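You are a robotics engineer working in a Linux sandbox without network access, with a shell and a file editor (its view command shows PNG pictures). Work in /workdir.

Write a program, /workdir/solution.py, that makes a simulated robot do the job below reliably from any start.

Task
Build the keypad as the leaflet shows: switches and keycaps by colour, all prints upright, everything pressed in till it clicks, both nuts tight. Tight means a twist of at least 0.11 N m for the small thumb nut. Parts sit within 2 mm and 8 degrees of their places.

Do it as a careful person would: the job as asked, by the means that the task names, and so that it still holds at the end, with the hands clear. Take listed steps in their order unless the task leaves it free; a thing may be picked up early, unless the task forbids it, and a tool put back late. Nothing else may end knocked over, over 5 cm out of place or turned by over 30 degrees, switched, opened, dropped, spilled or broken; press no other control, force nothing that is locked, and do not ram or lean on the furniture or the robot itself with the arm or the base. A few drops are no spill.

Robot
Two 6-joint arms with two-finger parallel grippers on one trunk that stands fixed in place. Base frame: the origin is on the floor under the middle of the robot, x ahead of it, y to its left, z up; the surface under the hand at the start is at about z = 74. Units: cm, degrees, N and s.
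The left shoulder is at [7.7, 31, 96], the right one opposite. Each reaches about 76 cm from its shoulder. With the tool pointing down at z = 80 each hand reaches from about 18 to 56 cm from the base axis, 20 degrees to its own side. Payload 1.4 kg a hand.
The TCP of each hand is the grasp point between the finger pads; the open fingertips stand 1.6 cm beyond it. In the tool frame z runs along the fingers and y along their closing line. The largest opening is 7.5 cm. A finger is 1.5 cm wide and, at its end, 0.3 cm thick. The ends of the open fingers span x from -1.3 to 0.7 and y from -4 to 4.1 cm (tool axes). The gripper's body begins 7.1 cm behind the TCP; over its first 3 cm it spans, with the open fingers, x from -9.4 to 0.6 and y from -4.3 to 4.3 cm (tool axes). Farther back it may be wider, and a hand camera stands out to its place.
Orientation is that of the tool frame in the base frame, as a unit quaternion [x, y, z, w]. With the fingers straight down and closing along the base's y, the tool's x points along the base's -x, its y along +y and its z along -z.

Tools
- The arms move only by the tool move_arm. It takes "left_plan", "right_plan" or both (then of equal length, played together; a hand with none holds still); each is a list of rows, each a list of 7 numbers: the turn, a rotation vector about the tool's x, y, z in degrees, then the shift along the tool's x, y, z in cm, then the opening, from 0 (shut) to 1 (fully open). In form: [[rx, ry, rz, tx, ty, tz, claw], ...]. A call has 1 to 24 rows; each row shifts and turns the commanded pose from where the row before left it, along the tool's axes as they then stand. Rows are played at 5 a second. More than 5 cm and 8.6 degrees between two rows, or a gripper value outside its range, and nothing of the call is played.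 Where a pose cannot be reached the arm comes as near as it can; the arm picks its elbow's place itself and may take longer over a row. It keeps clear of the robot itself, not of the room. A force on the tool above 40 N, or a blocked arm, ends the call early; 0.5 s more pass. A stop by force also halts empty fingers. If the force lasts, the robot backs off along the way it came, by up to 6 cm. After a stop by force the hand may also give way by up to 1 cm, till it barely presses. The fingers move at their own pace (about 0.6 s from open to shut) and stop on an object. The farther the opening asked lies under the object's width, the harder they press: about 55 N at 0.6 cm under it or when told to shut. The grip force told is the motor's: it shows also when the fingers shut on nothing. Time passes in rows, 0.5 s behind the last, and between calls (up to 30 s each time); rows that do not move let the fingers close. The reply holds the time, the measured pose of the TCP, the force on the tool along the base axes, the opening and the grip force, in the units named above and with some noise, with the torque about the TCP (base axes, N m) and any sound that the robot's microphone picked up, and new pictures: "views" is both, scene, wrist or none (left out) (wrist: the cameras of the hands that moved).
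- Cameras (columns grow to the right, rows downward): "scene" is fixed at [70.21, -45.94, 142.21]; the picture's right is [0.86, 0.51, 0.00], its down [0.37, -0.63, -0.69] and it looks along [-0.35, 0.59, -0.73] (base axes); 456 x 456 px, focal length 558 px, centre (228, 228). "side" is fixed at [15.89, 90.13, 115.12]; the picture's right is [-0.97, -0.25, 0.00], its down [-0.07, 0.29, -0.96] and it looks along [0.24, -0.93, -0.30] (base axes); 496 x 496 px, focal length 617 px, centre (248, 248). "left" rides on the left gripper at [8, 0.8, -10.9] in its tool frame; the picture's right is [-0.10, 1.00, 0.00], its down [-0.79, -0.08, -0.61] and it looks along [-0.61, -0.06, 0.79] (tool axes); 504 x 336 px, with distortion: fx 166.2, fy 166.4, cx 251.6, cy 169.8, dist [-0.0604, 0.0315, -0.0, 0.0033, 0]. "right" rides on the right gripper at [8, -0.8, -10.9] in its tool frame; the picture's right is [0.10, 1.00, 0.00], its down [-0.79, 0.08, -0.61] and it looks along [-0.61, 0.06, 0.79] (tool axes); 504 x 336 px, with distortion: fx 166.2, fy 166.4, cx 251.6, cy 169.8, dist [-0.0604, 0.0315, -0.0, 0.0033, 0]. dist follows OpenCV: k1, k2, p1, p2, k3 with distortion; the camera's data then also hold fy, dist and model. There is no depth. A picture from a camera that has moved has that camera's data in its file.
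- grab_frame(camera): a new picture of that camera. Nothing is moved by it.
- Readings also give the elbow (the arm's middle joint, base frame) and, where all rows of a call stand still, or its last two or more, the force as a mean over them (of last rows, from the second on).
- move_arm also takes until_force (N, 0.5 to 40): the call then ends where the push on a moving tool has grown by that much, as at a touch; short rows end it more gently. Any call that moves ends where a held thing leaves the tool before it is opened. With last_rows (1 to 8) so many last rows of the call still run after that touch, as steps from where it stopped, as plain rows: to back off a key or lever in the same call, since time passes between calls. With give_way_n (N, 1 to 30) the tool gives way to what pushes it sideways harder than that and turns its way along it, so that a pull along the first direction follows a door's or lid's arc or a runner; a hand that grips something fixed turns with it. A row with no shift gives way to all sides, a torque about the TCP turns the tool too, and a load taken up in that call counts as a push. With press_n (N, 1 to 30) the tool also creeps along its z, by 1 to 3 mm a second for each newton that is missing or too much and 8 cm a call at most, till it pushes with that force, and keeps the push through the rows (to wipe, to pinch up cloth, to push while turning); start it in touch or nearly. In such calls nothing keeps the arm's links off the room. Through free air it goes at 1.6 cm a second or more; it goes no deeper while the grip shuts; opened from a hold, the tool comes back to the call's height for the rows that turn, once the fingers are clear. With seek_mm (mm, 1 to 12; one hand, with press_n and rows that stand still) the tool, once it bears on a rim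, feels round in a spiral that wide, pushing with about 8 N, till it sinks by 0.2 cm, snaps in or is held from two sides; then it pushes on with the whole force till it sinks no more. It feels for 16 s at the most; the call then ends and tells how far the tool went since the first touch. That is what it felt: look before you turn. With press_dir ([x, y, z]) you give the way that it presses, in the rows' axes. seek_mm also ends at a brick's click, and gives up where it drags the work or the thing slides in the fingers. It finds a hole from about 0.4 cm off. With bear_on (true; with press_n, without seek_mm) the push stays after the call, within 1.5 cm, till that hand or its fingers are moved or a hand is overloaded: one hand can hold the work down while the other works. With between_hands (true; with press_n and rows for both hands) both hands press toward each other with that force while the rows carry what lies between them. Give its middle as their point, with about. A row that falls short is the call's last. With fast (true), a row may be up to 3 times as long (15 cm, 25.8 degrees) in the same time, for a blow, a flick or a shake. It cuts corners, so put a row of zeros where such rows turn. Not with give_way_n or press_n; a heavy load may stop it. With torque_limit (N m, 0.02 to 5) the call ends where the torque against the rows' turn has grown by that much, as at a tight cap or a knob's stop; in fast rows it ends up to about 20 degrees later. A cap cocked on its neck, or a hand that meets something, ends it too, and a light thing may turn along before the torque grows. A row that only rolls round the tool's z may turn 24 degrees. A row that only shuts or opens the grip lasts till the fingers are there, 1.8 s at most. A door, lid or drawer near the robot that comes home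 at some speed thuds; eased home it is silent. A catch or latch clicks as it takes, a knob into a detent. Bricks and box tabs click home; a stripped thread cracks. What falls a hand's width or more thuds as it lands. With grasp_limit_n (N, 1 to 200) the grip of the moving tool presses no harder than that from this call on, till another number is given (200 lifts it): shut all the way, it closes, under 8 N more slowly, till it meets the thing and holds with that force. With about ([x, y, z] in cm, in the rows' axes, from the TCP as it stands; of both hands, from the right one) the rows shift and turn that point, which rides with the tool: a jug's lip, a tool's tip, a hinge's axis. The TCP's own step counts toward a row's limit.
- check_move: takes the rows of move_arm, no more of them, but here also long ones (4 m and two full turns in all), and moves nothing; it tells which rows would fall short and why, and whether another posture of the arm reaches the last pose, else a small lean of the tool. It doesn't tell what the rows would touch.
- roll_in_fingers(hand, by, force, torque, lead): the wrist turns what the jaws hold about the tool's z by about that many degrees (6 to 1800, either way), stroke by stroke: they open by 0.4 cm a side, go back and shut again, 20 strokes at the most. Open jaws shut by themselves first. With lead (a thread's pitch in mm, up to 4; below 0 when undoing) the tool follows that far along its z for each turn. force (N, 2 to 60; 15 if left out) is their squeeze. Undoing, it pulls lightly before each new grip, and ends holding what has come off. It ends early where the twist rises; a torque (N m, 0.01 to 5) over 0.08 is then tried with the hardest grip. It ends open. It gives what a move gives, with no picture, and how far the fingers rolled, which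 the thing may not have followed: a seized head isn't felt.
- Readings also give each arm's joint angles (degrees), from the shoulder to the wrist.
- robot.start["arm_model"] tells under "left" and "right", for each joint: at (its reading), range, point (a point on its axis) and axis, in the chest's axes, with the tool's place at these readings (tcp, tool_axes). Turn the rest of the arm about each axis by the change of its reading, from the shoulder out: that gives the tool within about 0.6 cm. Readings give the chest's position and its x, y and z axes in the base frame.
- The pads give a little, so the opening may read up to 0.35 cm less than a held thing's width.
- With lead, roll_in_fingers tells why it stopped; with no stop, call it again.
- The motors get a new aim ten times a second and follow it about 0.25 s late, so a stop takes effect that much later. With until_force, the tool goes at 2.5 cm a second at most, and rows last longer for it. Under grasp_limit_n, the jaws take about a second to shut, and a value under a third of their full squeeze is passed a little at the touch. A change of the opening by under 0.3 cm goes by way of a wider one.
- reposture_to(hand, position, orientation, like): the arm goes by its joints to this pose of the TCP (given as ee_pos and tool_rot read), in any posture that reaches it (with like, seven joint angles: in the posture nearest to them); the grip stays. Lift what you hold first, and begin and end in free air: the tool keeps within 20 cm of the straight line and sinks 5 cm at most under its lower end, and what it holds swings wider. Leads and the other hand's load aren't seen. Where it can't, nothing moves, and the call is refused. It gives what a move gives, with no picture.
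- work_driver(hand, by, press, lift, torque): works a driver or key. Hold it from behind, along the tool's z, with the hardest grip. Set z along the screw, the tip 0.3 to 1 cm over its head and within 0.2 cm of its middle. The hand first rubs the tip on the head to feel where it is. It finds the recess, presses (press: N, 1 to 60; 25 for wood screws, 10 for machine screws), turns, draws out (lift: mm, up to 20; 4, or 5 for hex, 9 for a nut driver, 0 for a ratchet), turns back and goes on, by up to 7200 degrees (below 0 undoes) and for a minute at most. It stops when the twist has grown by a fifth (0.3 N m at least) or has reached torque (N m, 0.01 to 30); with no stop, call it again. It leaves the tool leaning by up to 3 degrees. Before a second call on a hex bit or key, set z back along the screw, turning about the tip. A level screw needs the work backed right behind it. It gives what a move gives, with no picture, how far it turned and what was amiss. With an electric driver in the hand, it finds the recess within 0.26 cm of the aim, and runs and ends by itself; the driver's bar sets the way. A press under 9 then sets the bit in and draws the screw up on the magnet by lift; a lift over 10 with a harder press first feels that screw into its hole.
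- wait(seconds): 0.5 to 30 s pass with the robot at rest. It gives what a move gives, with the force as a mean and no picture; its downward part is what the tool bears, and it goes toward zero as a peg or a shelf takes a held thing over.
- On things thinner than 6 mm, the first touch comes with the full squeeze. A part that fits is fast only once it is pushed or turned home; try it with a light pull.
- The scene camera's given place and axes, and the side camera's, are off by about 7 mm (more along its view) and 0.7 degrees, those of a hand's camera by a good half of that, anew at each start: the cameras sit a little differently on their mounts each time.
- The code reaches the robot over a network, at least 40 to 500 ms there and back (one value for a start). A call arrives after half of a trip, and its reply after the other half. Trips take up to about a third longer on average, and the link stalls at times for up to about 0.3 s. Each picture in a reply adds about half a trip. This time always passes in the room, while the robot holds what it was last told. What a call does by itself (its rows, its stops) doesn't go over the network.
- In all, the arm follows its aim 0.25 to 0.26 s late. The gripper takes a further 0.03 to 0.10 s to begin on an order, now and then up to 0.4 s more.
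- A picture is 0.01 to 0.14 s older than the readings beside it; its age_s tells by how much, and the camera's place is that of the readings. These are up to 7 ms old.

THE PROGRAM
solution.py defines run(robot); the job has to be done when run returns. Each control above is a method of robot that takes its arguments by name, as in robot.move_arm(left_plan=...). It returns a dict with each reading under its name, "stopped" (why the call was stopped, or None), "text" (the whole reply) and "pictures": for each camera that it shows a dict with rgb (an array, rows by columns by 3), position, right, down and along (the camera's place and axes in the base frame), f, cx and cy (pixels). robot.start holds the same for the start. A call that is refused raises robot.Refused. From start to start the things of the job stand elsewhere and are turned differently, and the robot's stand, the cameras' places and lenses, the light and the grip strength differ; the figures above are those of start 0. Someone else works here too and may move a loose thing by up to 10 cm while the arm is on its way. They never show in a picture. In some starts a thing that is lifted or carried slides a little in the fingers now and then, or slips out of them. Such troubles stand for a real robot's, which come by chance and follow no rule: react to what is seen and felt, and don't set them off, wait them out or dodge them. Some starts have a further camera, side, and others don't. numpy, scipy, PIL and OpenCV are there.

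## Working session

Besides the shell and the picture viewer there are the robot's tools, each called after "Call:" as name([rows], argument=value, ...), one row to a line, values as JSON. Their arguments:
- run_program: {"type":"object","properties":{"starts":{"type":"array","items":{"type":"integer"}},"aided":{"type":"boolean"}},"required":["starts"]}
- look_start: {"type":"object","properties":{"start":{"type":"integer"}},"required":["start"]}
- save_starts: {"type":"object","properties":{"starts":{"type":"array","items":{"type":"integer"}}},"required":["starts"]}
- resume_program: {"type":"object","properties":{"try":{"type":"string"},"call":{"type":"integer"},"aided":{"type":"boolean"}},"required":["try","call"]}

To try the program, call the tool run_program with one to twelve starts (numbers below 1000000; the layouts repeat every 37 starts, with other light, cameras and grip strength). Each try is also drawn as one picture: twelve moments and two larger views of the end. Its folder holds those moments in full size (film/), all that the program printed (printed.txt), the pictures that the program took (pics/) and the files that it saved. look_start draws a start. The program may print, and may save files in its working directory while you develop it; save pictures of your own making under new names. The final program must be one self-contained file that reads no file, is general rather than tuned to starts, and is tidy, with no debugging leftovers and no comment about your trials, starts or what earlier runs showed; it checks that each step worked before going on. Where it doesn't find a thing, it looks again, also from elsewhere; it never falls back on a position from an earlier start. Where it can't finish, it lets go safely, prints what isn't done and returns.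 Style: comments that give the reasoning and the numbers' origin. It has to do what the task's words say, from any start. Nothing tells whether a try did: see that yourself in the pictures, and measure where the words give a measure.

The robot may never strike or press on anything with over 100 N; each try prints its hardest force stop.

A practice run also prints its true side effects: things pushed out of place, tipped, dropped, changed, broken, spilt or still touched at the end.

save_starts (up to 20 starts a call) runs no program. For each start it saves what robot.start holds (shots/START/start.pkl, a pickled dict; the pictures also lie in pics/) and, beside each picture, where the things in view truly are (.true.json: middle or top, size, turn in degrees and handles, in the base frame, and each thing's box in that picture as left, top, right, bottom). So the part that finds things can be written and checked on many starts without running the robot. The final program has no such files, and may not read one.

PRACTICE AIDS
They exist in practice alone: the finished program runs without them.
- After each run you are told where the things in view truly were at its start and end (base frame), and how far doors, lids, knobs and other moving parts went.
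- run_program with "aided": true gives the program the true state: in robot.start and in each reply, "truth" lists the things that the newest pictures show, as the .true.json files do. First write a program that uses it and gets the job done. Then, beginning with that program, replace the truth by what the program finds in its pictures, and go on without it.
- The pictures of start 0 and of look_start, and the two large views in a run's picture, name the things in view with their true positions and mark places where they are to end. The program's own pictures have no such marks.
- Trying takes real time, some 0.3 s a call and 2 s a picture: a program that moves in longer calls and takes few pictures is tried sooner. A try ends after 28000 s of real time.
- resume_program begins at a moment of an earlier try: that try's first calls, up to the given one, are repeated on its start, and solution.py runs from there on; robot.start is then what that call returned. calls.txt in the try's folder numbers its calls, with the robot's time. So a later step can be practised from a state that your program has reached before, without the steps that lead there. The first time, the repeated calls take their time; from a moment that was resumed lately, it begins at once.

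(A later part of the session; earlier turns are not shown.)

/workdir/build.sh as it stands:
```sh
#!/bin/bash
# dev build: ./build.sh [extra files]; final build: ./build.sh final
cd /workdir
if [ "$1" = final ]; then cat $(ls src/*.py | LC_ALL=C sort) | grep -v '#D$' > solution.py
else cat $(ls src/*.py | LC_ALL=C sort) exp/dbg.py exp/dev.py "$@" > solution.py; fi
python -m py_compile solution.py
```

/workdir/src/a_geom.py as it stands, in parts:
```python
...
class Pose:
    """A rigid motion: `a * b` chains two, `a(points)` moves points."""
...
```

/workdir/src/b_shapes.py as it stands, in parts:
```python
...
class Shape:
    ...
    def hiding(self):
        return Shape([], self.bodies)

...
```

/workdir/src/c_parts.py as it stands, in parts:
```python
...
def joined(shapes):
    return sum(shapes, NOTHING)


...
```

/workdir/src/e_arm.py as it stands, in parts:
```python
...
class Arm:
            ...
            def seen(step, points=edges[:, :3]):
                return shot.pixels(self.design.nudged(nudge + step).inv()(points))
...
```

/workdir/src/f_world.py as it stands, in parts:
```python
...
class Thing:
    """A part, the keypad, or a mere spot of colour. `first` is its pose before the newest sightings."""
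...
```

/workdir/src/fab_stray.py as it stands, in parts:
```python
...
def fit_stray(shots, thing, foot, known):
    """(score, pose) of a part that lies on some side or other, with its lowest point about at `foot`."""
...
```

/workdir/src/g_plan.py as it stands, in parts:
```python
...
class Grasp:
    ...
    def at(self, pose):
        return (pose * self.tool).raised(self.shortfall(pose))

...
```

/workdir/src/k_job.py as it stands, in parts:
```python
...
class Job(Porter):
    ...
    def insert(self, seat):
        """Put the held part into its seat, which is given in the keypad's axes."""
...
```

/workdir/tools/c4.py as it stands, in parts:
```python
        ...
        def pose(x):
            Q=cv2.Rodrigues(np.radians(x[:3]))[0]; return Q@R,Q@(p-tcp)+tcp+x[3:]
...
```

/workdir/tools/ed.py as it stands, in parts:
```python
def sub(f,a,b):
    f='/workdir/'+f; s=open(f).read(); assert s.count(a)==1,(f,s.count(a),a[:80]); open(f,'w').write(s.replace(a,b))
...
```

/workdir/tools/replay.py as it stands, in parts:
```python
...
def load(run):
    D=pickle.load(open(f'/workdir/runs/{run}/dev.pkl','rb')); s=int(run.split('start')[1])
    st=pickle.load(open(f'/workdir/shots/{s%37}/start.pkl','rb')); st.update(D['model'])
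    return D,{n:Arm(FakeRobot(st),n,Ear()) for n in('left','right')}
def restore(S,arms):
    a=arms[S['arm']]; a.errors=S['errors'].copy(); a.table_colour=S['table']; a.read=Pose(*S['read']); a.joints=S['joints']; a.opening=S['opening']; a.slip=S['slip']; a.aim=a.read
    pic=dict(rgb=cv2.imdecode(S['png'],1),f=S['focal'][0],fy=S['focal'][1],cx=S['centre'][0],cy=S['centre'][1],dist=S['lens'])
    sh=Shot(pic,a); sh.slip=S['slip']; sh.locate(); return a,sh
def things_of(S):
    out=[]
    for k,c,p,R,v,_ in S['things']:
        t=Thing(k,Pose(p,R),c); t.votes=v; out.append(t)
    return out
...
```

View /tmp/show.png

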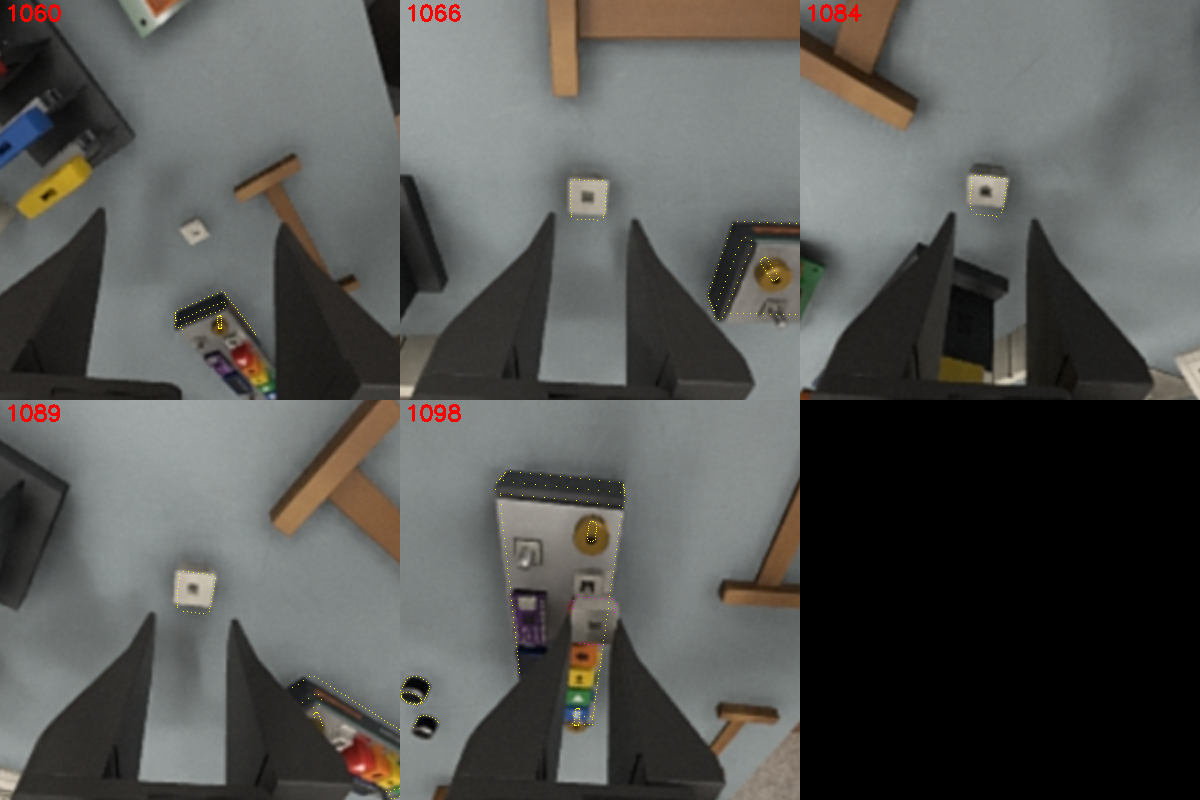

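```bash
cd /workdir; cat src/fab_stray.py; sed -n 1,120p src/g_plan.py; grep -n "def righting" -A48 src/g_plan.py
```

```text
# ---------------------------------------------------------------- finding a part that has fallen

def cast(shape, eye, rays):
    """Where rays from the eye first meet a shape: the distance, the body's number and the face's normal."""
    depth, body, normal = np.full(len(rays), 99.0), np.full(len(rays), -1), np.zeros(rays.shape)
    for k, (normals, offsets, _) in enumerate(shape.bodies):
        pace = rays @ normals.T
        at = (offsets - normals @ eye) / np.where(abs(pace) < 1e-9, 1e-9, pace)
        enter = np.where(pace < 0, at, 0)
        hit = enter.max(1) < np.minimum(np.where(pace > 0, at, 99).min(1), depth)
        depth[hit], body[hit], normal[hit] = enter[hit].max(1), k, normals[enter[hit].argmax(1)]
    return depth, body, normal


class Cutout:
    """The bit of a picture round a place, explained as a sum of layers that have one colour each:
    the table, the known things' bodies, and perhaps the faces and the print of a part."""

    # Two differences of colours, and the brightness, which counts less as shadows change it.
    CHANNELS = np.array([[0.7, -0.7, 0], [0.4, 0.4, -0.8], [0.12, 0.12, 0.12]]).T

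    def __init__(self, shot, middle, radius, known):
        half = int(shot.focal[0] * radius / norm(middle - shot.pose.p)) + 2
        pixels = np.round(shot.project(middle)) + np.moveaxis(np.mgrid[-half:half + 1, -half:half + 1], 0, -1)
        self.clear, self.eye, self.rays = shot.clear(pixels), shot.pose.p, shot.rays(pixels)
        self.colours = sample(shot.colours, pixels)[self.clear] @ self.CHANNELS
        self.depth, body, _ = cast(known, self.eye, self.rays)
        self.layers = body[:, None] == np.unique(body)
        self.without = self.misfit(self.layers)

    def misfit(self, layers):
        layers = ndimage.gaussian_filter(layers.reshape(*self.clear.shape, -1).astype(float), (0.8, 0.8, 0))[self.clear]
        return 1e-6 + np.sum((self.colours - layers @ np.linalg.lstsq(layers, self.colours, rcond=1e-3)[0]) ** 2)

    def gain(self, thing, pose):
        """How much of what the known things leave unexplained is explained by a part at a pose (0 to 1)."""
        eye, rays = pose.inv()(self.eye), self.rays @ pose.R
        depth, body, normal = cast(thing.shape, eye, rays)
        seen, points = depth < self.depth, eye + rays * depth[:, None]
        cells = np.clip(np.round(points[:, :2] / FACE_STEP), -50, 50).astype(int) + 50
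        printed = (normal[:, 2] > 0.99) * (drawn_face(thing, 50, 50)[cells[:, 1], cells[:, 0]] - np.mean(PAINT[thing.colour]))
        own = np.c_[body == 0, body > 0, normal, printed] * seen[:, None]
        return 1 - self.misfit(np.c_[self.layers * ~seen[:, None], own]) / self.without


def fit_stray(shots, thing, foot, known):
    """(score, pose) of a part that lies on some side or other, with its lowest point about at `foot`."""
    corners = thing.shape.corners()
    steep = [shot for shot in shots if unit(shot.pose.p - foot)[2] > 0.6 and shot.clear(shot.project(foot + 0.7 * UP), 8)]
    views = best_views(steep, Pose(foot), thing.shape, 3)
    cutouts = [Cutout(shot, foot + 0.7 * UP, 1.3 + corners[:, 0].max(), known) for shot in views]
    found = [(0.0, None)]
    for tilt, yaw in product((0, 45, 90, 135, 180), range(0, 360, 30)):
        if tilt % 180 or yaw < (SYMMETRY[thing.kind] or 1):
            R = about_z(yaw) @ about_x(tilt)
            low, high = (corners @ R.T).min(0), (corners @ R.T).max(0)
            guess = Pose(foot - [*(low + high)[:2] / 2, low[2]], R)
            fit = Fit(views, thing.shape, guess, [0.12, 0.12, 0.2, 0.4, 0.4, 0.1 if foot[2] < TABLE + 1 else 0.4], 6)
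            if fit.in_view > 0.6:
                gain = np.mean([cutout.gain(thing, fit.pose) for cutout in cutouts])
                found.append((gain * fit.share ** 0.5 - tilt / 9000, fit.pose))       # if in doubt, it is upright
    return max(found, key=lambda f: f[0])


def find_stray(shots, thing, known, terrain):
    """(score, pose) of what looks most like a part that lies anyhow on the table, the plate or the keys.
    Switches and modules are black below."""
    paints, best = [thing.colour] + ['black'] * (thing.kind in ('switch', *WINDOWS)), (0.0, None)
    for height in (0, 2.4, 3.3):
        tint = tints(top_view(shots, TABLE + height + 0.7))
        own = sum(likeness(tint, paint) for paint in paints)
        for _, cell in peaks(ring_mean(own, 0, 0.7) - ring_mean(own, 1.5, 2.1), 0.12, 2.0, 12):
            foot = np.r_[CORNER + CELL * np.array(cell), TABLE + height]
            ground = 10 - min(10, cast(known, foot + (10 - height) * UP, -UP[None])[0][0])
            if abs(ground - height) < 1 and terrain.vacant[terrain.cells(circle(*foot, 0.3))].mean() > 0.7:
                best = max(best, fit_stray(shots, thing, foot, known), key=lambda f: f[0])
    return best


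# ---------------------------------------------------------------- choosing a grasp

# Where the jaws take a part. x, y, tips: the place of the fingertips in its frame, high enough to clear
# the plate. length, width: what the jaws span along its x and y. step: degrees between the ways
# they may close on it. side: how far they are tipped about its x.
Handle = namedtuple('Handle', 'tips length width step x y side', defaults=(0, 0, 0))
# symmetry: the least turn that makes no difference. rim, seat: the height of its foot above the table
# when it just misses its place, and when it is in. play: by how much it may be off and still go in.
Spec = namedtuple('Spec', 'handle symmetry rim seat play')
SPECS = {'board': Spec(Handle(-0.17, 16.8, 5.6, 180), 360, 3.25, 1.77, 0.10),
         'plate': Spec(Handle(0.0, 16.8, 5.6, 180), 360, 3.25, 2.0, 0.10),
         'nut': Spec(Handle(0.25, 1.6, 1.6, 30), 30, 3.32, 2.9, 0.06),
         'display': Spec(Handle(0.75, 3.9, 1.85, 90), 360, 2.42, 1.97, 0.07),
         'controller': Spec(Handle(0.75, 3.4, 1.75, 90), 360, 2.42, 1.97, 0.06),
         'switch': Spec(Handle(0.6, 1.55, 1.55, 90), 90, 2.42, 1.97, 0.09),
         'cap': Spec(Handle(0.2, 1.8, 1.8, 90), 360, 3.49, 3.1, 0.08),
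         'knob': Spec(Handle(0.6, 1.95, 1.95, 30), 30, 3.93, 2.9, 0.10)}
LEANS = (0, 8, -8, 16, -16, 24, -24, 32, -32, 39)       # at more than that the hand meets the table
HOVER = 2.5             # the hand looks from so far above a grasp
SPARE, RELEASE = 1.4, 0.9       # it opens so much wider than a part to take it, and to let it go


class Stray(Thing):
    """A part that lies tipped over, or loose on the keypad. Its pose is that of a level frame under its
    middle, with y along the most level of its own axes. `lie` is its own pose in that frame."""

    def __init__(self, kind, colour, pose):
        handle = SPECS[kind].handle
        if not SYMMETRY[kind]:
            pose = pose * Pose(R=about_z(np.degrees(np.arctan2(pose.R[2, 1], pose.R[2, 0]))))
        axis = np.argmin(abs(pose.R[2, :2]))
        level = Pose(pose.p, about_z(np.degrees(np.arctan2(-pose.R[0, axis], pose.R[1, axis]))))
        corners = (level.inv() * pose)(SHAPES[kind].corners())
        low, high = corners.min(0), corners.max(0)
        super().__init__(kind, level * Pose([*(low + high)[:2] / 2, low[2]]), colour)
        self.lie = self.pose.inv() * pose
        self.shape = self.shape.at(self.lie)
        sizes = (handle.width, handle.length) if axis == 0 else (handle.length, handle.width)
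        self.handles = [Handle(tips, *sizes, 90 if abs(pose.R[2, 2]) > 0.9 else 180) for tips in (0.25, 0.5, 0.75)]


def handles(kind):
    """A small part is held by its middle, a long one also off it. Where that is out of reach, the board
    can be lifted by a shaft and the plate with the jaws tipped, which is good for carrying only."""
    middle = SPECS[kind].handle
    if kind == 'board':
        return [middle._replace(x=x) for x in (0, -4, 4)] + [Handle(0.85, 0.6, 0.6, 30, x, y) for x, y in SHAFTS]
    if kind == 'plate':
        return [middle._replace(x=x, side=side) for x in (0, -4, 4) for side in (0, -8, 8, -16, 16)]
    return [middle]


def hand_points(opening):
    """Points on the fingers, the gripper's body (from the task) and the camera, in tool axes."""
    outline = np.vstack([np.linspace(a, b, 4, endpoint=False) for a, b in zip(FINGER, FINGER[1:])])
    back = np.linspace(FINGER[-1], (-8.4, 0.2, -7.1), 5, endpoint=False)    # the back edge runs on to the body
    outline = np.vstack([outline, outline[outline[:, 0] < 0] + [0, 0.25, 0], outline * [1, 0, 1], back, back + [0, 1, 0]])
    body = [(x, y, -7.1) for x in np.linspace(-9.4, 0.6, 8) for y in np.linspace(-4.3, 4.3, 7)]
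    camera = [(x, y, -9.0) for x in (4, 6, 8, 10) for y in (-2.5, 0, 2.5)]
    return np.vstack([finger(outline, opening, -1), finger(outline, opening, 1), body, camera])


def gap(points, shape):
    """The least distance from the points to a shape's bodies (a lower bound; below 0 inside)."""
    return min(((points @ normals.T - offsets).max(1).min() for normals, offsets, _ in shape.bodies), default=9.0)


class Grasp:
    """A way to hold a part by a handle: the jaws are turned by `heading` about the part's upright,
    and lean by `lean` about their closing line. `tool` is their pose in the part's frame."""

    def __init__(self, arm, handle, heading, lean):
        self.arm, self.handle, self.heading, self.lean = arm, handle, heading, lean
        self.key, self.rough = (arm, handle, lean, heading), bool(handle.y or handle.side)
        self.width = handle.width if heading % 180 == 0 else handle.length
        self.opening = min(FULL_OPENING, self.width + SPARE)
        R = about_x(handle.side) @ about_z(heading) @ about_y(-lean) @ DOWN
        # The tip's middle is at tool x = 0.15; a lean brings one of its corners, 0.55 off, down.
        # With the jaws tipped, the higher finger still has to reach the part's foot.
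        height = handle.tips + abs(np.sin(np.radians([lean, handle.side]))) @ [0.55, -self.width / 2]
        self.tool = Pose([handle.x, handle.y, height] - R @ [0.15, 0, TIP], R)

    def shortfall(self, pose):
        """By how much the table keeps the fingers off their place, with the part at a pose."""
        return max(0, TABLE - (pose * self.tool)(hand_points(self.width + 0.5))[:, 2].min())

    def at(self, pose):
        return (pose * self.tool).raised(self.shortfall(pose))

    def blind(self, pose):
        """Does the robot's body hide the part from the hand's camera?"""
        tool = pose * self.tool
        return SLAB.hides(tool.p[None], tool.raised(HOVER)(self.arm.mount.p))[0]


class Poke(Grasp):
    """A way to press on a part's top with the shut fingertips. If they lean, their lower corner does it."""

    def __init__(self, arm, thing, heading, lean):
        super().__init__(arm, Handle(thing.shape.corners()[:, 2].max(), 0, 0, 0), heading, lean)
        R = self.tool.R
        self.tool = Pose(self.handle.tips * UP - R @ [0.15 - np.clip(1.5 * R[2, 0], -0.35, 0.35), 0, TIP], R)


class Planner:
    """Weighs the ways to carry one part to its place, by a cost in which 1 is a slight drawback."""

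    def __init__(self, bench, thing):
        self.bench, self.terrain, self.thing = bench, bench.terrain, thing
        self.others = [other for other in bench.world.things if other is not thing]
        self.spec, self.long = SPECS[thing.kind], thing.kind in LONG_PARTS
        self.verdicts, self.neighbours = {}, {}

    def around(self, pose):
        """The shape of the other things near a pose."""
        if pose not in self.neighbours:
            self.neighbours[pose] = joined(t.shape.hiding().at(t.pose) for t in self.others
                                           if norm(t.pose.p - pose.p) < 8 + 9 * self.long + 9 * (t.kind in LONG_PARTS))
220:    def righting(self, failures):
221-        """(grasp, pose) to pick a stray up and set it down. The jaws lean one way to take it and the other
222-        way to let go, which turns it by up to 71 degrees; it falls the rest. From its back it takes two rounds."""
223-        stray, plans = self.thing, []
224-        wanted = max(0, stray.lie.tilt - 90) if stray.lie.tilt > 150 else 0
225-        for arm, handle, lean in product(self.bench.arms, stray.handles, LEANS):
226-            for heading in range(0, 360, handle.step):
227-                a = Grasp(arm, handle, heading, lean)
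228-                cost = self.strain(a, stray.pose) + 3 * handle.tips + 0.3 * (lean / 20) ** 2 + 5 * failures.count((arm, lean))
229-                for b in (Grasp(arm, handle, heading, other) for other in LEANS if cost < np.inf):
230-                    tilt = (b.tool * a.tool.inv() * stray.lie).tilt
231-                    plans.append((cost + 0.3 * (b.lean / 20) ** 2 + ((tilt - wanted) / 12) ** 2, a, b))
232-        for cost, a, b in sorted(plans, key=lambda plan: plan[0])[:40]:
233-            spot = self.allowed(a, stray.pose) and self.spot(b)
234-            if spot:
235-                pose = spot * b.tool * a.tool.inv()
236-                say('  right', stray.name, 'cost', float(cost), a.arm.name, a.heading, a.handle.tips, a.lean, b.lean, 'tilt', stray.lie.tilt, '->', (pose * stray.lie).tilt)  #D
237-                return a, pose.raised(max(b.shortfall(spot), TABLE - pose(stray.shape.corners())[:, 2].min()))
238-        raise Trouble(f'no hand can take up the {stray.name}')
239-
240-    def plan(self, target, tried):
241-        """(grasp, pose, final): how to pick the part up, where to put it, and whether that is the target.
242-        The pose may differ from the target by a turn that the part's symmetry allows.
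243-        tried: the (arm, heading) with which the part would not go in."""
244-        source = self.thing.upright
245-        picks = self.options(source, False)
246-        places = sorted(((cost + 1.5 * tried.count((grasp.arm, grasp.heading)), grasp)
247-                         for cost, grasp in self.options(target, True)), key=lambda option: option[0])
248-        plans = [(s + t, a, b, None) for s, a in picks for t, b in places
249-                 if a.key[:3] == b.key[:3] and (a.heading - b.heading) % self.spec.symmetry == 0]
250-        extra = 5 if self.long else 2.5         # what a detour costs
251-        if picks and places and min([plan[0] for plan in plans] + [np.inf]) > picks[0][0] + places[0][0] + extra - 1:
252-            plans += [(cost + extra, *rest) for cost, *rest in self.detours(picks, places)]
253-        for cost, a, b, spot in sorted(plans, key=lambda plan: plan[0])[:60]:
254-            if cost < np.inf and self.allowed(a, source) and self.allowed(b, target) \
255-                    and (not spot or self.allowed(a, spot) and self.allowed(b, spot)):
256-                say('  plan', self.thing.name, 'cost', float(cost), a.arm.name, a.heading, a.lean, tuple(a.handle)[4:], 'direct' if not spot else ('via', ps(spot), b.arm.name, b.heading, b.lean, b.handle.x))  #D
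257-                return a, spot or target * Pose(R=about_z(b.heading - a.heading)), not spot
258-        self.thing.sure = False
259-        raise Trouble(f'no hand can bring the {self.thing.name} to its place')
```

```bash
cd /workdir; cat tools/replay.py; cat tools/show.py | head -40; cat src/c_parts.py | sed -n 1,93p; grep -n "def drawn_face" -A28 src/*.py | cut -d- -f3- | head -50
```

```text
from lib import *
import types
def load(run):
    D=pickle.load(open(f'/workdir/runs/{run}/dev.pkl','rb')); s=int(run.split('start')[1])
    st=pickle.load(open(f'/workdir/shots/{s%37}/start.pkl','rb')); st.update(D['model'])
    return D,{n:Arm(FakeRobot(st),n,Ear()) for n in('left','right')}
def restore(S,arms):
    a=arms[S['arm']]; a.errors=S['errors'].copy(); a.table_colour=S['table']; a.read=Pose(*S['read']); a.joints=S['joints']; a.opening=S['opening']; a.slip=S['slip']; a.aim=a.read
    pic=dict(rgb=cv2.imdecode(S['png'],1),f=S['focal'][0],fy=S['focal'][1],cx=S['centre'][0],cy=S['centre'][1],dist=S['lens'])
    sh=Shot(pic,a); sh.slip=S['slip']; sh.locate(); return a,sh
def things_of(S):
    out=[]
    for k,c,p,R,v,_ in S['things']:
        t=Thing(k,Pose(p,R),c); t.votes=v; out.append(t)
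    return out
def bench_of(D,arms,S=None):
    S=S or D['shots'][-1]
    for s in D['shots']:
        if s['n']<=S['n']: arms[s['arm']].errors=s['errors'].copy()
    te=Terrain(); te.bound=D['bound']; te.edge=15
    inward=te.STEP*ndimage.distance_transform_edt(te.bound>TABLE+1.5); te.likely=np.minimum(te.bound,TABLE+2+1.6*inward)
    T=things_of(S); pad=[t for t in T if t.kind=='base'][0]
    return types.SimpleNamespace(arms=list(arms.values()),terrain=te,pad=pad,world=types.SimpleNamespace(things=T),allows=lambda *a:True)
"""python show.py RUN n n n ... : shots with the map drawn in -> /tmp/show.png"""
from replay import *
D,arms=load(sys.argv[1]); ims=[]
if len(sys.argv)==2: print([(s['n'],s['arm'][0],s['hold'] and s['hold'][0]) for s in D['shots']]); sys.exit()
crop=eval(os.environ.get('CROP','(92,0,412,240)')); sc=int(os.environ.get('SC',2))
for n in map(int,sys.argv[2:]):
    S=min(D['shots'],key=lambda s:abs(s['n']-n)); a,sh=restore(S,arms)
    items=[(t.shape,t.pose,(0,255,255)) for t in things_of(S)] if os.environ.get('MAP','1')=='1' else []
    if S['hold'] and os.environ.get('HOLD','1')=='1': items.append((SHAPES[S['hold'][0]],sh.pose*a.mount.inv()*Pose(*S['hold'][2:])))
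    im=np.ascontiguousarray(draw(sh,items,sc,crop)); cv2.putText(im,str(S['n']),(5,20),0,0.7,(0,0,255),2); ims.append(im)
k=int(os.environ.get('COLS',2)); ims+=[ims[0]*0]*(-len(ims)%k)
cv2.imwrite('/tmp/show.png',np.vstack([np.hstack(ims[i:i+k]) for i in range(0,len(ims),k)]))


# ---------------------------------------------------------------- the keypad and its parts
# Sizes in cm, measured in close pictures. A part's frame is in the middle of its foot, with x along
# the row of keys (blue to white) and y toward the knobs, as it sits in the finished keypad.

LENGTH, WIDTH = 16.8, 5.6
KEY_COLOURS = ('blue', 'green', 'yellow', 'orange', 'red', 'white')     # left to right in the leaflet
KEYS = [(1.905 * (i - 2.5), -1.5) for i in range(6)]
STUDS = [(-7.4, -1.5), (7.4, -1.5)]
SHAFTS = [(-6.0, 1.5), (6.0, 1.5)]
WINDOWS = {'display': (-2.2, 1.5), 'controller': (2.3, 1.5)}


def joined(shapes):
    return sum(shapes, NOTHING)


def box(x, y, low, high, w, h, edges='outline'):
    return solid(rectangle(x, y, low, w, h), rectangle(x, y, high, w, h), edges=edges)


def post(x, y, low, high, r, n=20, edges='outline'):
    return solid(circle(x, y, low, r, n), circle(x, y, high, r, n), edges=edges)


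def square(z, side):
    return rectangle(0, 0, z, side, side)


SHAPES = {
    'base': joined([box(0, 0, 0.17, 1.65, 17.72, 5.57),
                    *[box(x, 0, 1.65, 2.2, 0.34, 5.57) for x in (-8.72, 8.72)],
                    *[post(x, y, 1.85, 3.2, 0.18, 12) for x, y in STUDS]]),
    'board': joined([box(0, 0, 0, 0.14, LENGTH, WIDTH),
                     *[mark(circle(x, y, 0.14, 0.215, 8)) for x, y in STUDS + KEYS],
                     *[box(x, y, 0.14, 0.68, 1.2, 1.2, 'top') + post(x, y, 0.68, 2.1, 0.3, 8, 'none') for x, y in SHAFTS]]),
    'plate': joined([box(0, 0, 0, 0.4, LENGTH, WIDTH, 'none'), mark(rectangle(0, 0, 0.4, LENGTH, WIDTH)),
                     *[mark(rectangle(x, y, 0.4, 1.4, 1.4)) for x, y in KEYS],
                     *[mark(rectangle(x, y, 0.4, 1.28, 1.28)) for x, y in SHAFTS],
                     *[mark(circle(x, y, 0.4, 0.21, 8)) for x, y in STUDS],
                     mark(rectangle(*WINDOWS['display'], 0.4, 3.0, 1.0)),
                     mark(rectangle(*WINDOWS['controller'], 0.4, 3.06, 1.79))]),
    'nut': post(0, 0, 0.1, 1.02, 0.79) + mark(circle(0, 0, 1.08, 0.22, 8)),
    'display': box(0, 0, 0, 0.6, 2.91, 0.87) + box(0, 0, 0.6, 1.22, 3.92, 1.83),
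    'controller': box(0, 0, 0, 1.13, 3.0, 1.7) + box(0, 0, 1.13, 1.23, 3.35, 1.72)
    + box(1.33, 0, 1.23, 1.47, 0.66, 0.83, 'top'),
    'switch': joined([solid(square(0, 1.25), square(0.45, 1.38)), solid(square(0.45, 1.54), square(1.12, 1.33), edges='top'),
                      mark(square(1.12, 0.69)), box(0, 0, 1.12, 1.5, 0.4, 0.4, 'none')]),
    'cap': solid(square(0, 1.79), square(0.9, 1.55), square(1.07, 1.44)),
    'knob': post(0, 0, 0, 1.33, 0.965) + mark(circle(0, 0, 1.48, 0.79)),
}
LONG_PARTS = ('base', 'board', 'plate')

# Colours as multiples of the table's.
PAINT = {'blue': (0.45, 0.61, 0.95), 'green': (0.52, 0.84, 0.53), 'yellow': (1.36, 1.09, 0.42),
         'orange': (1.29, 0.73, 0.41), 'red': (1.12, 0.47, 0.44), 'white': (1.44, 1.33, 1.25),
         'brass': (1.07, 0.83, 0.42), 'black': (0.26, 0.24, 0.25), 'navy': (0.33, 0.33, 0.38),
         'purple': (0.61, 0.39, 0.66), 'steel': (1.05, 0.98, 0.95)}


def mirrored(*half):
    """An outline that is symmetric about the x axis, from its upper half."""
    return np.array([*half, *[(x, -y) for x, y in half[::-1]]])


FORWARD = mirrored((-0.42, 0.31), (0.0, 0.02), (0.0, 0.31), (0.46, 0.0))
PRINTS = {'blue': (-FORWARD, 'white'),
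          'green': (mirrored((-0.28, 0.39), (0.38, 0.0)), 'white'),
          'yellow': (FORWARD, 'black'),
          'orange': (mirrored((-0.35, 0.27), (0.02, 0.27), (0.02, 0.4), (0.45, 0.0))[:, ::-1], 'black'),
          'red': (mirrored((-0.38, 0.17), (-0.05, 0.17), (0.36, 0.44)), 'white'),
          'white': (mirrored((-0.42, 0.13), (0.0, 0.13), (0.0, 0.35), (0.42, 0.0))[:, ::-1], 'black')}


def face(kind, colour):
    """A small part's top: its height, the half sizes of its inner part, and the patches on it."""
    if kind == 'cap':
        return 1.06, (0.56, 0.56), [PRINTS[colour]]
    if kind == 'switch':
        return 1.12, (0.56, 0.56), [(square(0, 0.69), 'black'), (square(0, 0.36), colour)]
    if kind == 'nut':
        return 1.07, (0.48, 0.48), [(circle(0, 0, 0, 0.22), 'black')]
    if kind == 'knob':
        return 1.47, (0.72, 0.72), [(circle(0, 0, 0, 1.1), 'steel'), (circle(0, 0, 0, 0.79), 'black')]
    if kind == 'display':
        return 1.22, (1.6, 0.68), [(rectangle(0, -0.47, 0, 3.0, 0.2), 'steel')]
    return 1.3, (1.56, 0.6), [(rectangle(0.2, 0, 0, 0.7, 0.7), 'black'), (rectangle(1.33, 0, 0, 0.66, 0.83), 'white')]


SMALL_PARTS = [('nut', 'brass'), ('nut', 'brass'), ('display', 'navy'), ('controller', 'purple'),
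               *[(kind, colour) for kind in ('switch', 'cap') for colour in KEY_COLOURS],
               ('knob', 'black'), ('knob', 'black')]
src/fa_find.py:150:def drawn_face(thing, nx, ny):
    """The brightness of a part's top, as a picture that reaches so many pixels from its middle."""
    canvas = np.full((2 * ny + 1, 2 * nx + 1), np.mean(PAINT[thing.colour]), np.float32)
    for outline, paint in face(thing.kind, thing.colour)[2]:
        corners = np.round((outline[:, :2] / FACE_STEP + [nx, ny]) * 16).astype(np.int32)
        cv2.fillPoly(canvas, [corners], float(np.mean(PAINT[paint])), shift=4)
    return canvas


def face_match(shot, thing, pose):
    """How well a part's top in one picture correlates with its drawing, allowing a shift of 0.16 cm."""
    height, half, _ = face(thing.kind, thing.colour)
    nx, ny = (np.array(half) / FACE_STEP).astype(int) + 4
    x, y = np.meshgrid(FACE_STEP * np.arange(-nx, nx + 1), FACE_STEP * np.arange(-ny, ny + 1))
    pixels = shot.project(pose(np.dstack([x, y, np.full(x.shape, height)])))
    if not shot.clear(pixels[4:-4, 4:-4], 0.5).all():
        return None
    # The lens blurs by about a pixel: stretch that as the view is stretched.
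    spread = np.linalg.inv(np.stack([pixels[ny, nx + 1] - pixels[ny, nx], pixels[ny + 1, nx] - pixels[ny, nx]], 1))
    offsets = np.moveaxis(np.mgrid[-10:11, -10:11][::-1], 0, -1) @ np.linalg.inv(spread).T
    blur = np.exp(-0.5 * np.sum(offsets ** 2, -1) / 0.85 ** 2).astype(np.float32)
    canvas = cv2.filter2D(drawn_face(thing, nx, ny), -1, blur / blur.sum(), borderType=cv2.BORDER_REPLICATE)
    seen = sample(shot.rgb, pixels).mean(2)
    return float(cv2.matchTemplate(seen, canvas[4:-4, 4:-4], cv2.TM_CCOEFF_NORMED).max())


def vote(shot, thing, turns):
    """Add a picture's evidence on which way a print points: the log likelihood of each correlation,
    weighted more than by the number of pixels, as blur misleads in far pictures."""
```

```bash
cd /workdir; cat src/fa_find.py | sed -n 60,225p; cat src/j_feel.py
```

```text
        template[cells[:, 0], cells[:, 1]] = -(outline[:, 3:6] @ about_z(yaw).T @ [1, 1j, 0]) ** 2 / len(cells)
        scores.append(fft.ifft2(edges * np.conj(fft.fft2(template))).real)
    best = np.argmax(scores, 0)
    return [standing(*CORNER + CELL * np.array(cell), yaws[best[cell]] + flip)
            for _, cell in peaks(np.max(scores, 0), 0.15, 3.0, 10) for flip in (0, 180)]


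def greenness(view, pose):
    """The part of a long part's face that is green in a top view."""
    points = pose([(x, y, 0) for x in np.arange(-7, 7.1, 0.5) for y in (-2, -1, 0, 1, 2)])
    tint = tints(sample(view, ((points[None, :, :2] - CORNER) / CELL)[..., ::-1]))[0]
    return np.mean(tint[:, 0] < -0.08)


def stud_glint(shots, pose):
    """How much brighter than the dark floor the base's two studs are in the pictures."""
    points = pose([[(x + dx, y, z) for z in (2.0, 2.4, 2.8, 3.1)] for x, y in STUDS for dx in (-0.1, 0.1, -0.8 * np.sign(x))])
    level = np.log(fuse(shots, points, 2)[0].sum(2) + 0.1).mean(1).reshape(2, 3)
    return float(np.mean(level[:, :2].max(1) - level[:, 2]))


def find_long(shots, thing, taken):
    """The pose of the base, the board or the plate (None if it does not show).
    The top view is sharp at one height only, so the heights of a rest and of the table are tried."""
    loose = thing.spread is ANYHOW
    best = (0.5, None)
    for z in (TABLE + 1.5, TABLE + 0.5):
        view = top_view(shots, z)
        for guess in oblongs(view):
            if any(norm((guess.p - other.p)[:2]) < 3 for other in taken) \
                    or (greenness(view, guess) > 0.7) != (thing.colour == 'green'):
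                continue
            guess = guess.raised((z - TABLE - 0.4) * loose)
            views = best_views(shots, guess, thing.shape, 4)
            fit = Fit(views, thing.shape, guess, [0.15, 0.15, 0.1, 1, 1, 0.7] if loose else [0.004, 0.004, 0.1, 1, 1, 0.05], 9)
            fit = Fit(views, thing.shape, fit.pose, [0.1, 0.1, 0.1, 1, 1, 0.5] if loose else [0.004, 0.004, 0.1, 1, 1, 0.05], 4.5)
            if fit.pose.tilt < 30 and -0.5 < fit.pose.p[2] - TABLE < (2.5 if loose else 0.5) and fit.count > 40:
                score = fit.share + (0.5 * np.clip(stud_glint(views, fit.pose), -0.3, 0.3) if thing.colour == 'black' else 0)
                best = max(best, (score, fit.pose), key=lambda found: found[0])
        if best[0] > 0.65:
            break
    return best[1]


def likeness(tint, colour):
    """1 where a tint is that of a paint; toward 0 elsewhere. Gloss and shade change the
    saturation and the brightness much, the hue little."""
    wanted = tints(np.array(PAINT[colour]))
    strength, off = norm(wanted[:2]), tint - wanted
    along, across = (off[..., :2] @ about_z(np.degrees(np.arctan2(*wanted[1::-1])))[:2, :2]).T
    dark = wanted[2] < -0.7
    return np.exp(-(along.T / (0.04 + 0.06 * dark + 0.35 * strength)) ** 2 - (across.T / (0.035 + 0.06 * dark + 0.08 * strength)) ** 2
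                  - (off[..., 2] / (0.22 if colour == 'white' else 0.4)) ** 2)


def ring_mean(image, inner, outer):
    reach = int(outer / CELL)
    distance = CELL * np.hypot(*np.mgrid[-reach:reach + 1, -reach:reach + 1])
    ring = ((distance >= inner) & (distance <= outer)).astype(np.float32)
    return cv2.filter2D(image.astype(np.float32), -1, ring / ring.sum())


def patches(tint, kind, colour):
    """Places in a top view with a patch of a part's colour and size, and mostly table round it."""
    table = np.exp(-(np.hypot(tint[..., 0], tint[..., 1]) / 0.06) ** 2 - ((tint[..., 2] + 0.1) / 0.45) ** 4)
    own = likeness(tint, colour)
    size, inner, outer = (1.1, 2.2, 2.8) if kind in WINDOWS else (0.8, 1.3, 1.9)
    scores = (ring_mean(own, 0, size) - ring_mean(own, inner, outer)).clip(0) * ring_mean(table, inner, outer)
    return [(score, CORNER + CELL * np.array(cell)) for score, cell in peaks(scores, 0.06, 2.0, 6)]


def parting(shot, shape, pose):
    """How cleanly a shape's outline in a picture parts the colours within from those round it:
    1 if no colour occurs on both sides, 0 if they are the same."""
    mask = np.zeros(shot.clearance.shape, np.uint8)
    for _, _, corners in shape.bodies:
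        cv2.fillConvexPoly(mask, cv2.convexHull(np.round(16 * shot.project(pose(corners))).astype(np.int32)), 1, shift=4)
    grown = [cv2.dilate(mask, np.ones((n, n))) for n in (3, 9)]
    sides = [np.flatnonzero(side & (shot.clearance > 1.5)) for side in (cv2.erode(mask, np.ones((3, 3))), grown[1] - grown[0])]
    if min(map(len, sides)) < 15:
        return 0.0
    sides = [tints(shot.rgb.reshape(-1, 3)[side[::1 + len(side) // 150]] / shot.arm.table_colour) for side in sides]
    own, other = ([np.exp(-np.sum(((a[:, None] - b) / [0.04, 0.04, 0.15]) ** 2, 2)).mean(1) for a, b in zip(sides, order)]
                  for order in (sides, sides[::-1]))
    return float(sum(np.mean(a / (a + b)) for a, b in zip(own, other)) - 1)


FACE_STEP = 0.04        # cm per pixel of a straightened face


def drawn_face(thing, nx, ny):
    """The brightness of a part's top, as a picture that reaches so many pixels from its middle."""
    canvas = np.full((2 * ny + 1, 2 * nx + 1), np.mean(PAINT[thing.colour]), np.float32)
    for outline, paint in face(thing.kind, thing.colour)[2]:
        corners = np.round((outline[:, :2] / FACE_STEP + [nx, ny]) * 16).astype(np.int32)
        cv2.fillPoly(canvas, [corners], float(np.mean(PAINT[paint])), shift=4)
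    return canvas


def face_match(shot, thing, pose):
    """How well a part's top in one picture correlates with its drawing, allowing a shift of 0.16 cm."""
    height, half, _ = face(thing.kind, thing.colour)
    nx, ny = (np.array(half) / FACE_STEP).astype(int) + 4
    x, y = np.meshgrid(FACE_STEP * np.arange(-nx, nx + 1), FACE_STEP * np.arange(-ny, ny + 1))
    pixels = shot.project(pose(np.dstack([x, y, np.full(x.shape, height)])))
    if not shot.clear(pixels[4:-4, 4:-4], 0.5).all():
        return None
    # The lens blurs by about a pixel: stretch that as the view is stretched.
    spread = np.linalg.inv(np.stack([pixels[ny, nx + 1] - pixels[ny, nx], pixels[ny + 1, nx] - pixels[ny, nx]], 1))
    offsets = np.moveaxis(np.mgrid[-10:11, -10:11][::-1], 0, -1) @ np.linalg.inv(spread).T
    blur = np.exp(-0.5 * np.sum(offsets ** 2, -1) / 0.85 ** 2).astype(np.float32)
    canvas = cv2.filter2D(drawn_face(thing, nx, ny), -1, blur / blur.sum(), borderType=cv2.BORDER_REPLICATE)
    seen = sample(shot.rgb, pixels).mean(2)
    return float(cv2.matchTemplate(seen, canvas[4:-4, 4:-4], cv2.TM_CCOEFF_NORMED).max())


def vote(shot, thing, turns):
    """Add a picture's evidence on which way a print points: the log likelihood of each correlation,
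    weighted more than by the number of pixels, as blur misleads in far pictures."""
    matches = [face_match(shot, thing, pose) for pose in turns] if len(turns) > 1 else [None]
    if None not in matches:
        ray = shot.pose.p - turns[0].p
        pixels = shot.focal[0] ** 2 * (ray @ turns[0].R[:, 2]) / norm(ray) ** 3
        thing.votes -= (pixels / 100) ** 1.5 * np.log(1 - np.clip(matches, 0, 0.97) ** 2)


# Edge share times face match that a part of each kind reaches as a rule.
USUAL = {'nut': 0.85, 'display': 0.72, 'controller': 0.57, 'switch': 0.65, 'cap': 0.88, 'knob': 0.7}
SYMMETRY = {'cap': 90, 'switch': 90, 'display': 180, 'controller': 180, 'nut': 0, 'knob': 0}     # of the outline


def identify(shots, place):
    """(score, thing): the small part that best explains the pictures at a place. 1 is a usual score."""
    views = best_views(shots, Pose(place), SHAPES['cap'], 3)
    ring = np.array([circle(*place + 1.1 * UP, r) for r in (0.45, 0.6)])
    tint = tints(np.median(fuse(views, ring)[0].reshape(-1, 3), 0))
    fitting = {colour: likeness(tint, colour) for _, colour in SMALL_PARTS}
    best = (0.0, None)
    for kind, colour in dict.fromkeys(SMALL_PARTS):
        if fitting[colour] < 0.15 * max(fitting.values()):
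            continue
        thing, period = Thing(kind, Pose(), colour), SYMMETRY[kind]
        fit = max((Fit(views, thing.shape, Pose(place, about_z(yaw)), [1e-3, 1e-3, 0.3 if period else 1e-3, 0.4, 0.4, 0.03], 4.5)
                   for yaw in range(0, period or 1, 30)), key=lambda fit: fit.count)
        thing.pose = standing(*fit.pose.p[:2], fit.pose.yaw, place[2])
        match = max(np.mean([m for shot in views for m in [face_match(shot, thing, pose)] if m is not None] or [0])
                    for pose in thing.turns())
        score = fit.share * match / USUAL[kind] / (0.8 if colour == 'white' else 1) \
            * (fitting[colour] / max(fitting.values())) ** 0.2
        best = max(best, (score, thing), key=lambda found: found[0])
    return best


def find_small(shots, wanted, known):
    """(score, thing) for all that looks like one of the wanted (kind, colour), best first."""
    tint = tints(top_view(shots, TABLE + 1.1))
    candidates = sorted((patch for kind, colour in dict.fromkeys(wanted) for patch in patches(tint, kind, colour)),
                        key=lambda patch: -patch[0])
    taken, found = [thing.pose.p[:2] for thing in known if thing.kind in SYMMETRY], []
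    covered = joined(thing.shape.at(thing.pose) for thing in known if thing.kind not in SYMMETRY)
    for _, place in candidates:
        if all(norm(place - other) > 1.2 for other in taken) \
                and not covered.hides(np.array([[*place, TABLE]]), np.array([*place, TABLE + 20]))[0]:
            taken.append(place)
            found.append(identify(shots, np.r_[place, TABLE]))
    return sorted((f for f in found if f[1] and (f[1].kind, f[1].colour) in wanted), key=lambda f: -f[0])


# ---------------------------------------------------------------- finding a hole by touch

SINK = 0.1              # cm by which the soft arm reads too low under the push of a tap
SHOULDER = np.eye(6)[1]         # one degree down of the shoulder's joint


class Hole:
    """What is known of where a hole truly is, as odds for its offset from where the pictures put it."""

    REACH = 0.45        # the pictures are never farther off; a drop beyond that is some other edge
    OFFSETS = np.moveaxis(np.mgrid[-REACH:REACH:37j, -REACH:REACH:37j], 0, -1)      # 0.025 cm apart

    def __init__(self, play):
        far = np.linalg.norm(self.OFFSETS, axis=2)
        self.play, self.odds = play, np.exp(-0.5 * (far / 0.08) ** 2) + 0.05 * np.exp(-0.5 * (far / 0.2) ** 2)

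    def missed(self, offset):
        self.odds *= 1 - 0.8 * np.exp(-(np.linalg.norm(self.OFFSETS - offset[:2], axis=2) / self.play) ** 4)

    def found(self, offset):
        self.odds = np.exp(-0.5 * (np.linalg.norm(self.OFFSETS - offset[:2], axis=2) / 0.1) ** 2)

    @property
    def best(self):
        """Where to aim, as taps scatter by 0.07 cm."""
        odds = ndimage.gaussian_filter(self.odds, 0.07 / 0.025)
        return np.r_[self.OFFSETS[np.unravel_index(np.argmax(odds), odds.shape)], 0]


class Tapper:
    """Taps a held part on the rim of its hole. Only the shoulder's joint lifts and drops it: the others
    stay put by their friction, so the taps land within a millimetre of each other."""

    def __init__(self, hold, goal, first):
        """goal: the tool's pose with the part over the hole, at the rim's height. first: the first tap's offset."""
        self.hold, self.arm, self.goal, self.target = hold, hold.arm, goal, None
        self.arm.move(goal.moved(first).raised(0.7), pace=1)
        self.command = self.arm.reach(goal.moved(first))
        self.drop = SHOULDER / -self.arm.chain.forward(self.command)[1][5, 1]     # degrees for 1 cm down

    def tap(self, aim):
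        """Tap at an offset from the goal. Returns the offset at which the tool has landed, or None
        if the part is slipping out of the jaws."""
        arm, target = self.arm, self.goal.moved(aim)
        # 0.5 cm up and 0.6 cm down, each with the joint's friction on top.
        up, down = -0.5 * self.drop - 0.7 * SHOULDER, 0.6 * self.drop + 0.8 * SHOULDER
        lifted = self.command + up
        if self.target and norm((target.p - self.target.p)[:2]) < 0.3:
            miss = 0.4 * self.target.minus(arm.tool) + target.minus(self.target)
            self.command = self.command + arm.correction(miss * [1, 1, 1, 1, 1, 0])
        else:
            for gain in (0.9, 0.6):     # a long step is measured in the air
                arm.play([self.command + up] * 2)
                miss = target.minus(arm.tool)
                if norm(miss[3:5]) > 2:
                    raise Trouble(f'something holds the {self.hold.thing.name} back')
                self.command = self.command + gain * arm.correction(miss)
        self.target = target
        if arm.play([lifted, *np.linspace(self.command + up, self.command + down, 4)]) and self.hold.firm:
            return arm.tool.p - self.goal.p
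        if self.hold.firm or arm.opening > self.hold.grasp.width:
            raise Trouble(f'the {self.hold.thing.name} has caught on something')
        return None

    def follow_ray(self, height):
        """A part that touches too high or too low lies elsewhere on the camera's line of sight."""
        ray = self.goal.R @ (self.hold.pose.p - self.arm.mount.p)
        shift = ray / ray[2] * height
        self.goal, self.hold.pose = self.goal.moved(shift), self.hold.pose.moved(-shift @ self.goal.R)
        self.command = self.command - height * self.drop
```

```bash
cd /workdir; cat tools/ed.py | head -20; cat tools/lib.py | head -20; cat > /tmp/e1.py <<'EOF'
import sys; sys.path.insert(0,'tools')
from ed import *
sub('src/fab_stray.py',"""        own = np.c_[body == 0, body > 0, normal, printed] * seen[:, None]
""","""        socket = (thing.kind in ('cap', 'knob')) & (normal[:, 2] < -0.99) & (abs(points[:, :2]).max(1) < 0.27)
        own = np.c_[body == 0, body > 0, normal, printed, socket] * seen[:, None]
""")
sub('src/fab_stray.py',"and perhaps the faces and the print of a part.","and perhaps the faces, the print and the socket of a part.")
EOF
python /tmp/e1.py; ./build.sh; cd tools; cat > /tmp/t1.py <<'EOF'
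import sys; sys.path.insert(0,'/workdir/tools')
from replay import *
import time
D,arms=load('038_start1037')
print([(s['n']) for s in D['shots'] if 1010<s['n']<1100 or s['n']>1330])
def test(lo,hi,foot):
    Ss=[s for s in D['shots'] if lo<=s['n']<=hi]
    shots=[restore(S,arms)[1] for S in Ss]
    T=[t for t in things_of(Ss[-1]) if t.name!='white cap']
    known=joined(t.shape.hiding().at(t.pose) for t in T)
    t0=time.time(); sc,pose=fit_stray(shots,Thing('cap',Pose(),'white'),np.array(foot),known)
    print([S['n'] for S in Ss],round(sc,2),pose and (pose.p.round(2),round(pose.yaw),round(pose.tilt),pose.R[:,2].round(2)),time.time()-t0)
test(1028,1034,[44.6,-11.1,74.])
test(1349,1355,[43.3,19.5,74.])
test(1056,1066,[42.97,-13.99,74.])
test(1084,1089,[42.85,-16.22,74.])
EOF
python /tmp/t1.py
```

```text
def sub(f,a,b):
    f='/workdir/'+f; s=open(f).read(); assert s.count(a)==1,(f,s.count(a),a[:80]); open(f,'w').write(s.replace(a,b))
def cut(f,start,end,b):
    """replace from `start` up to (not including) `end`"""
    f='/workdir/'+f; s=open(f).read(); assert s.count(start)==1,(f,s.count(start),start); i=s.index(start); j=s.index(end,i+1) if end else len(s); open(f,'w').write(s[:i]+b+s[j:])
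import glob,pickle,sys,json,time,os
sys.path.insert(0,'/workdir/tools')
from mont import mont
for f in sorted(glob.glob('/workdir/src/*.py')): exec(compile(open(f).read(),f,'exec'))
np.set_printoptions(precision=2, suppress=True, linewidth=170)
exec(open('/workdir/exp/dbg.py').read())
class FakeRobot:
    def __init__(s,start): s.start=start
[1014, 1019, 1022, 1025, 1028, 1031, 1034, 1038, 1057, 1060, 1066, 1074, 1084, 1089, 1096, 1098, 1336, 1340, 1343, 1346, 1349, 1352, 1355, 1359, 1370, 1375, 1377, 1396, 1401, 1403, 1420]
[1028, 1031, 1034] 0.56 (array([ 44.29, -11.86,  74.78]), 167, 62, array([0.18, 0.87, 0.47])) 0.37201714515686035
[1349, 1352, 1355] 0.47 (array([43.13, 19.48, 75.15]), 1, 174, array([ 0.1 ,  0.03, -0.99])) 0.3607065677642822
[1057, 1060, 1066] 0.79 (array([ 42.65, -14.18,  75.2 ]), 178, 165, array([ 0.08,  0.25, -0.96])) 0.35663414001464844
[1084, 1089] 0.5 (array([ 42.83, -16.49,  75.16]), 27, 158, array([ 0.13,  0.34, -0.93])) 0.2995340824127197
```

```bash
cd /workdir/tools; MAP=0 SC=4 COLS=3 CROP="(202,80,302,180)" python show.py 038_start1037 1028 1031 1034 1349 1352 1355; cat >> /tmp/t1.py <<'EOF'
print('---')
for f in ([44.66,-11.1,74],[44.5,-11.5,74],[44.4,-11.3,74],[44.7,-11.6,74]): test(1028,1034,f)
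EOF
python /tmp/t1.py | tail -4; sed -n 446,462p ../runs/038_start1037/log.txt | cut -c1-200
```

```text
[1028, 1031, 1034] 0.56 (array([ 44.3 , -11.86,  74.77]), 167, 62, array([0.18, 0.87, 0.47])) 0.31960320472717285
[1028, 1031, 1034] 0.54 (array([ 44.26, -11.87,  74.8 ]), 166, 62, array([0.19, 0.86, 0.47])) 0.3321421146392822
[1028, 1031, 1034] 0.55 (array([ 44.29, -11.72,  74.67]), 158, 53, array([0.26, 0.75, 0.6 ])) 0.3350040912628174
[1028, 1031, 1034] 0.52 (array([ 44.24, -11.71,  74.68]), 157, 53, array([0.26, 0.76, 0.6 ])) 0.32505083084106445
  TROUBLE the right arm was stopped on its way [n 1015 t 1794 real 2579 cpu 116 loose 0]
  search cap white [ 42.4  -18.03  87.93] 0
  adopt white cap [66.52 -28.38 74.00 yaw 82.2 tilt 0.0] 0.41
  NOT THERE white cap [66.52 -28.38 74.00 yaw 82.2 tilt 0.0] {'base': (0.0, 0)}
  stray? white cap 0.80 [44.66 -11.10 74.94 yaw -23.9 tilt 104.0]
  stray! white cap 0.60 [44.57 -11.08 74.97 yaw -19.4 tilt 101.9] [n 1034 t 1824 real 2603 cpu 120 loose 0]
  right white cap cost 15.52 right 180 0.75 39 -32 tilt 101.92 -> 30.93
  lowered 0 [ 0.19 -0.26  0.1 ] [0.22 0.09 0.12]
  lowered 1 [-0.18  0.35  0.01] [-0.23 -0.02 -0.09]
  grip 1.68 off [0.14 0.22 0.  ] F [-0.4 -0.4  0.4]
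  set down [42.52 -18.78 75.75 yaw -91.6 tilt 70.5] [n 1050 t 1849 real 2623 cpu 121 loose 0]
  HIGH
  TROUBLE the white cap had fallen [n 1054 t 1855 real 2630 cpu 121 loose 0]
  search cap white [ 42.52 -18.78  74.68] 0
  adopt white cap [42.97 -13.99 74.00 yaw 84.2 tilt 0.0] 0.81
PART white cap [42.97 -13.99 74.00 yaw 84.2 tilt 0.0] votes [0.35 0.25 0.26 0.26] [n 1060 t 1864 real 2637 cpu 122 loose 0]
  plan white cap cost 3.67 right 270 0 (0, 0, 0) ('via', '[42.40 -16.20 74.00 yaw 120.0 tilt 0.0]', 'right', 180, 16, 0)
```

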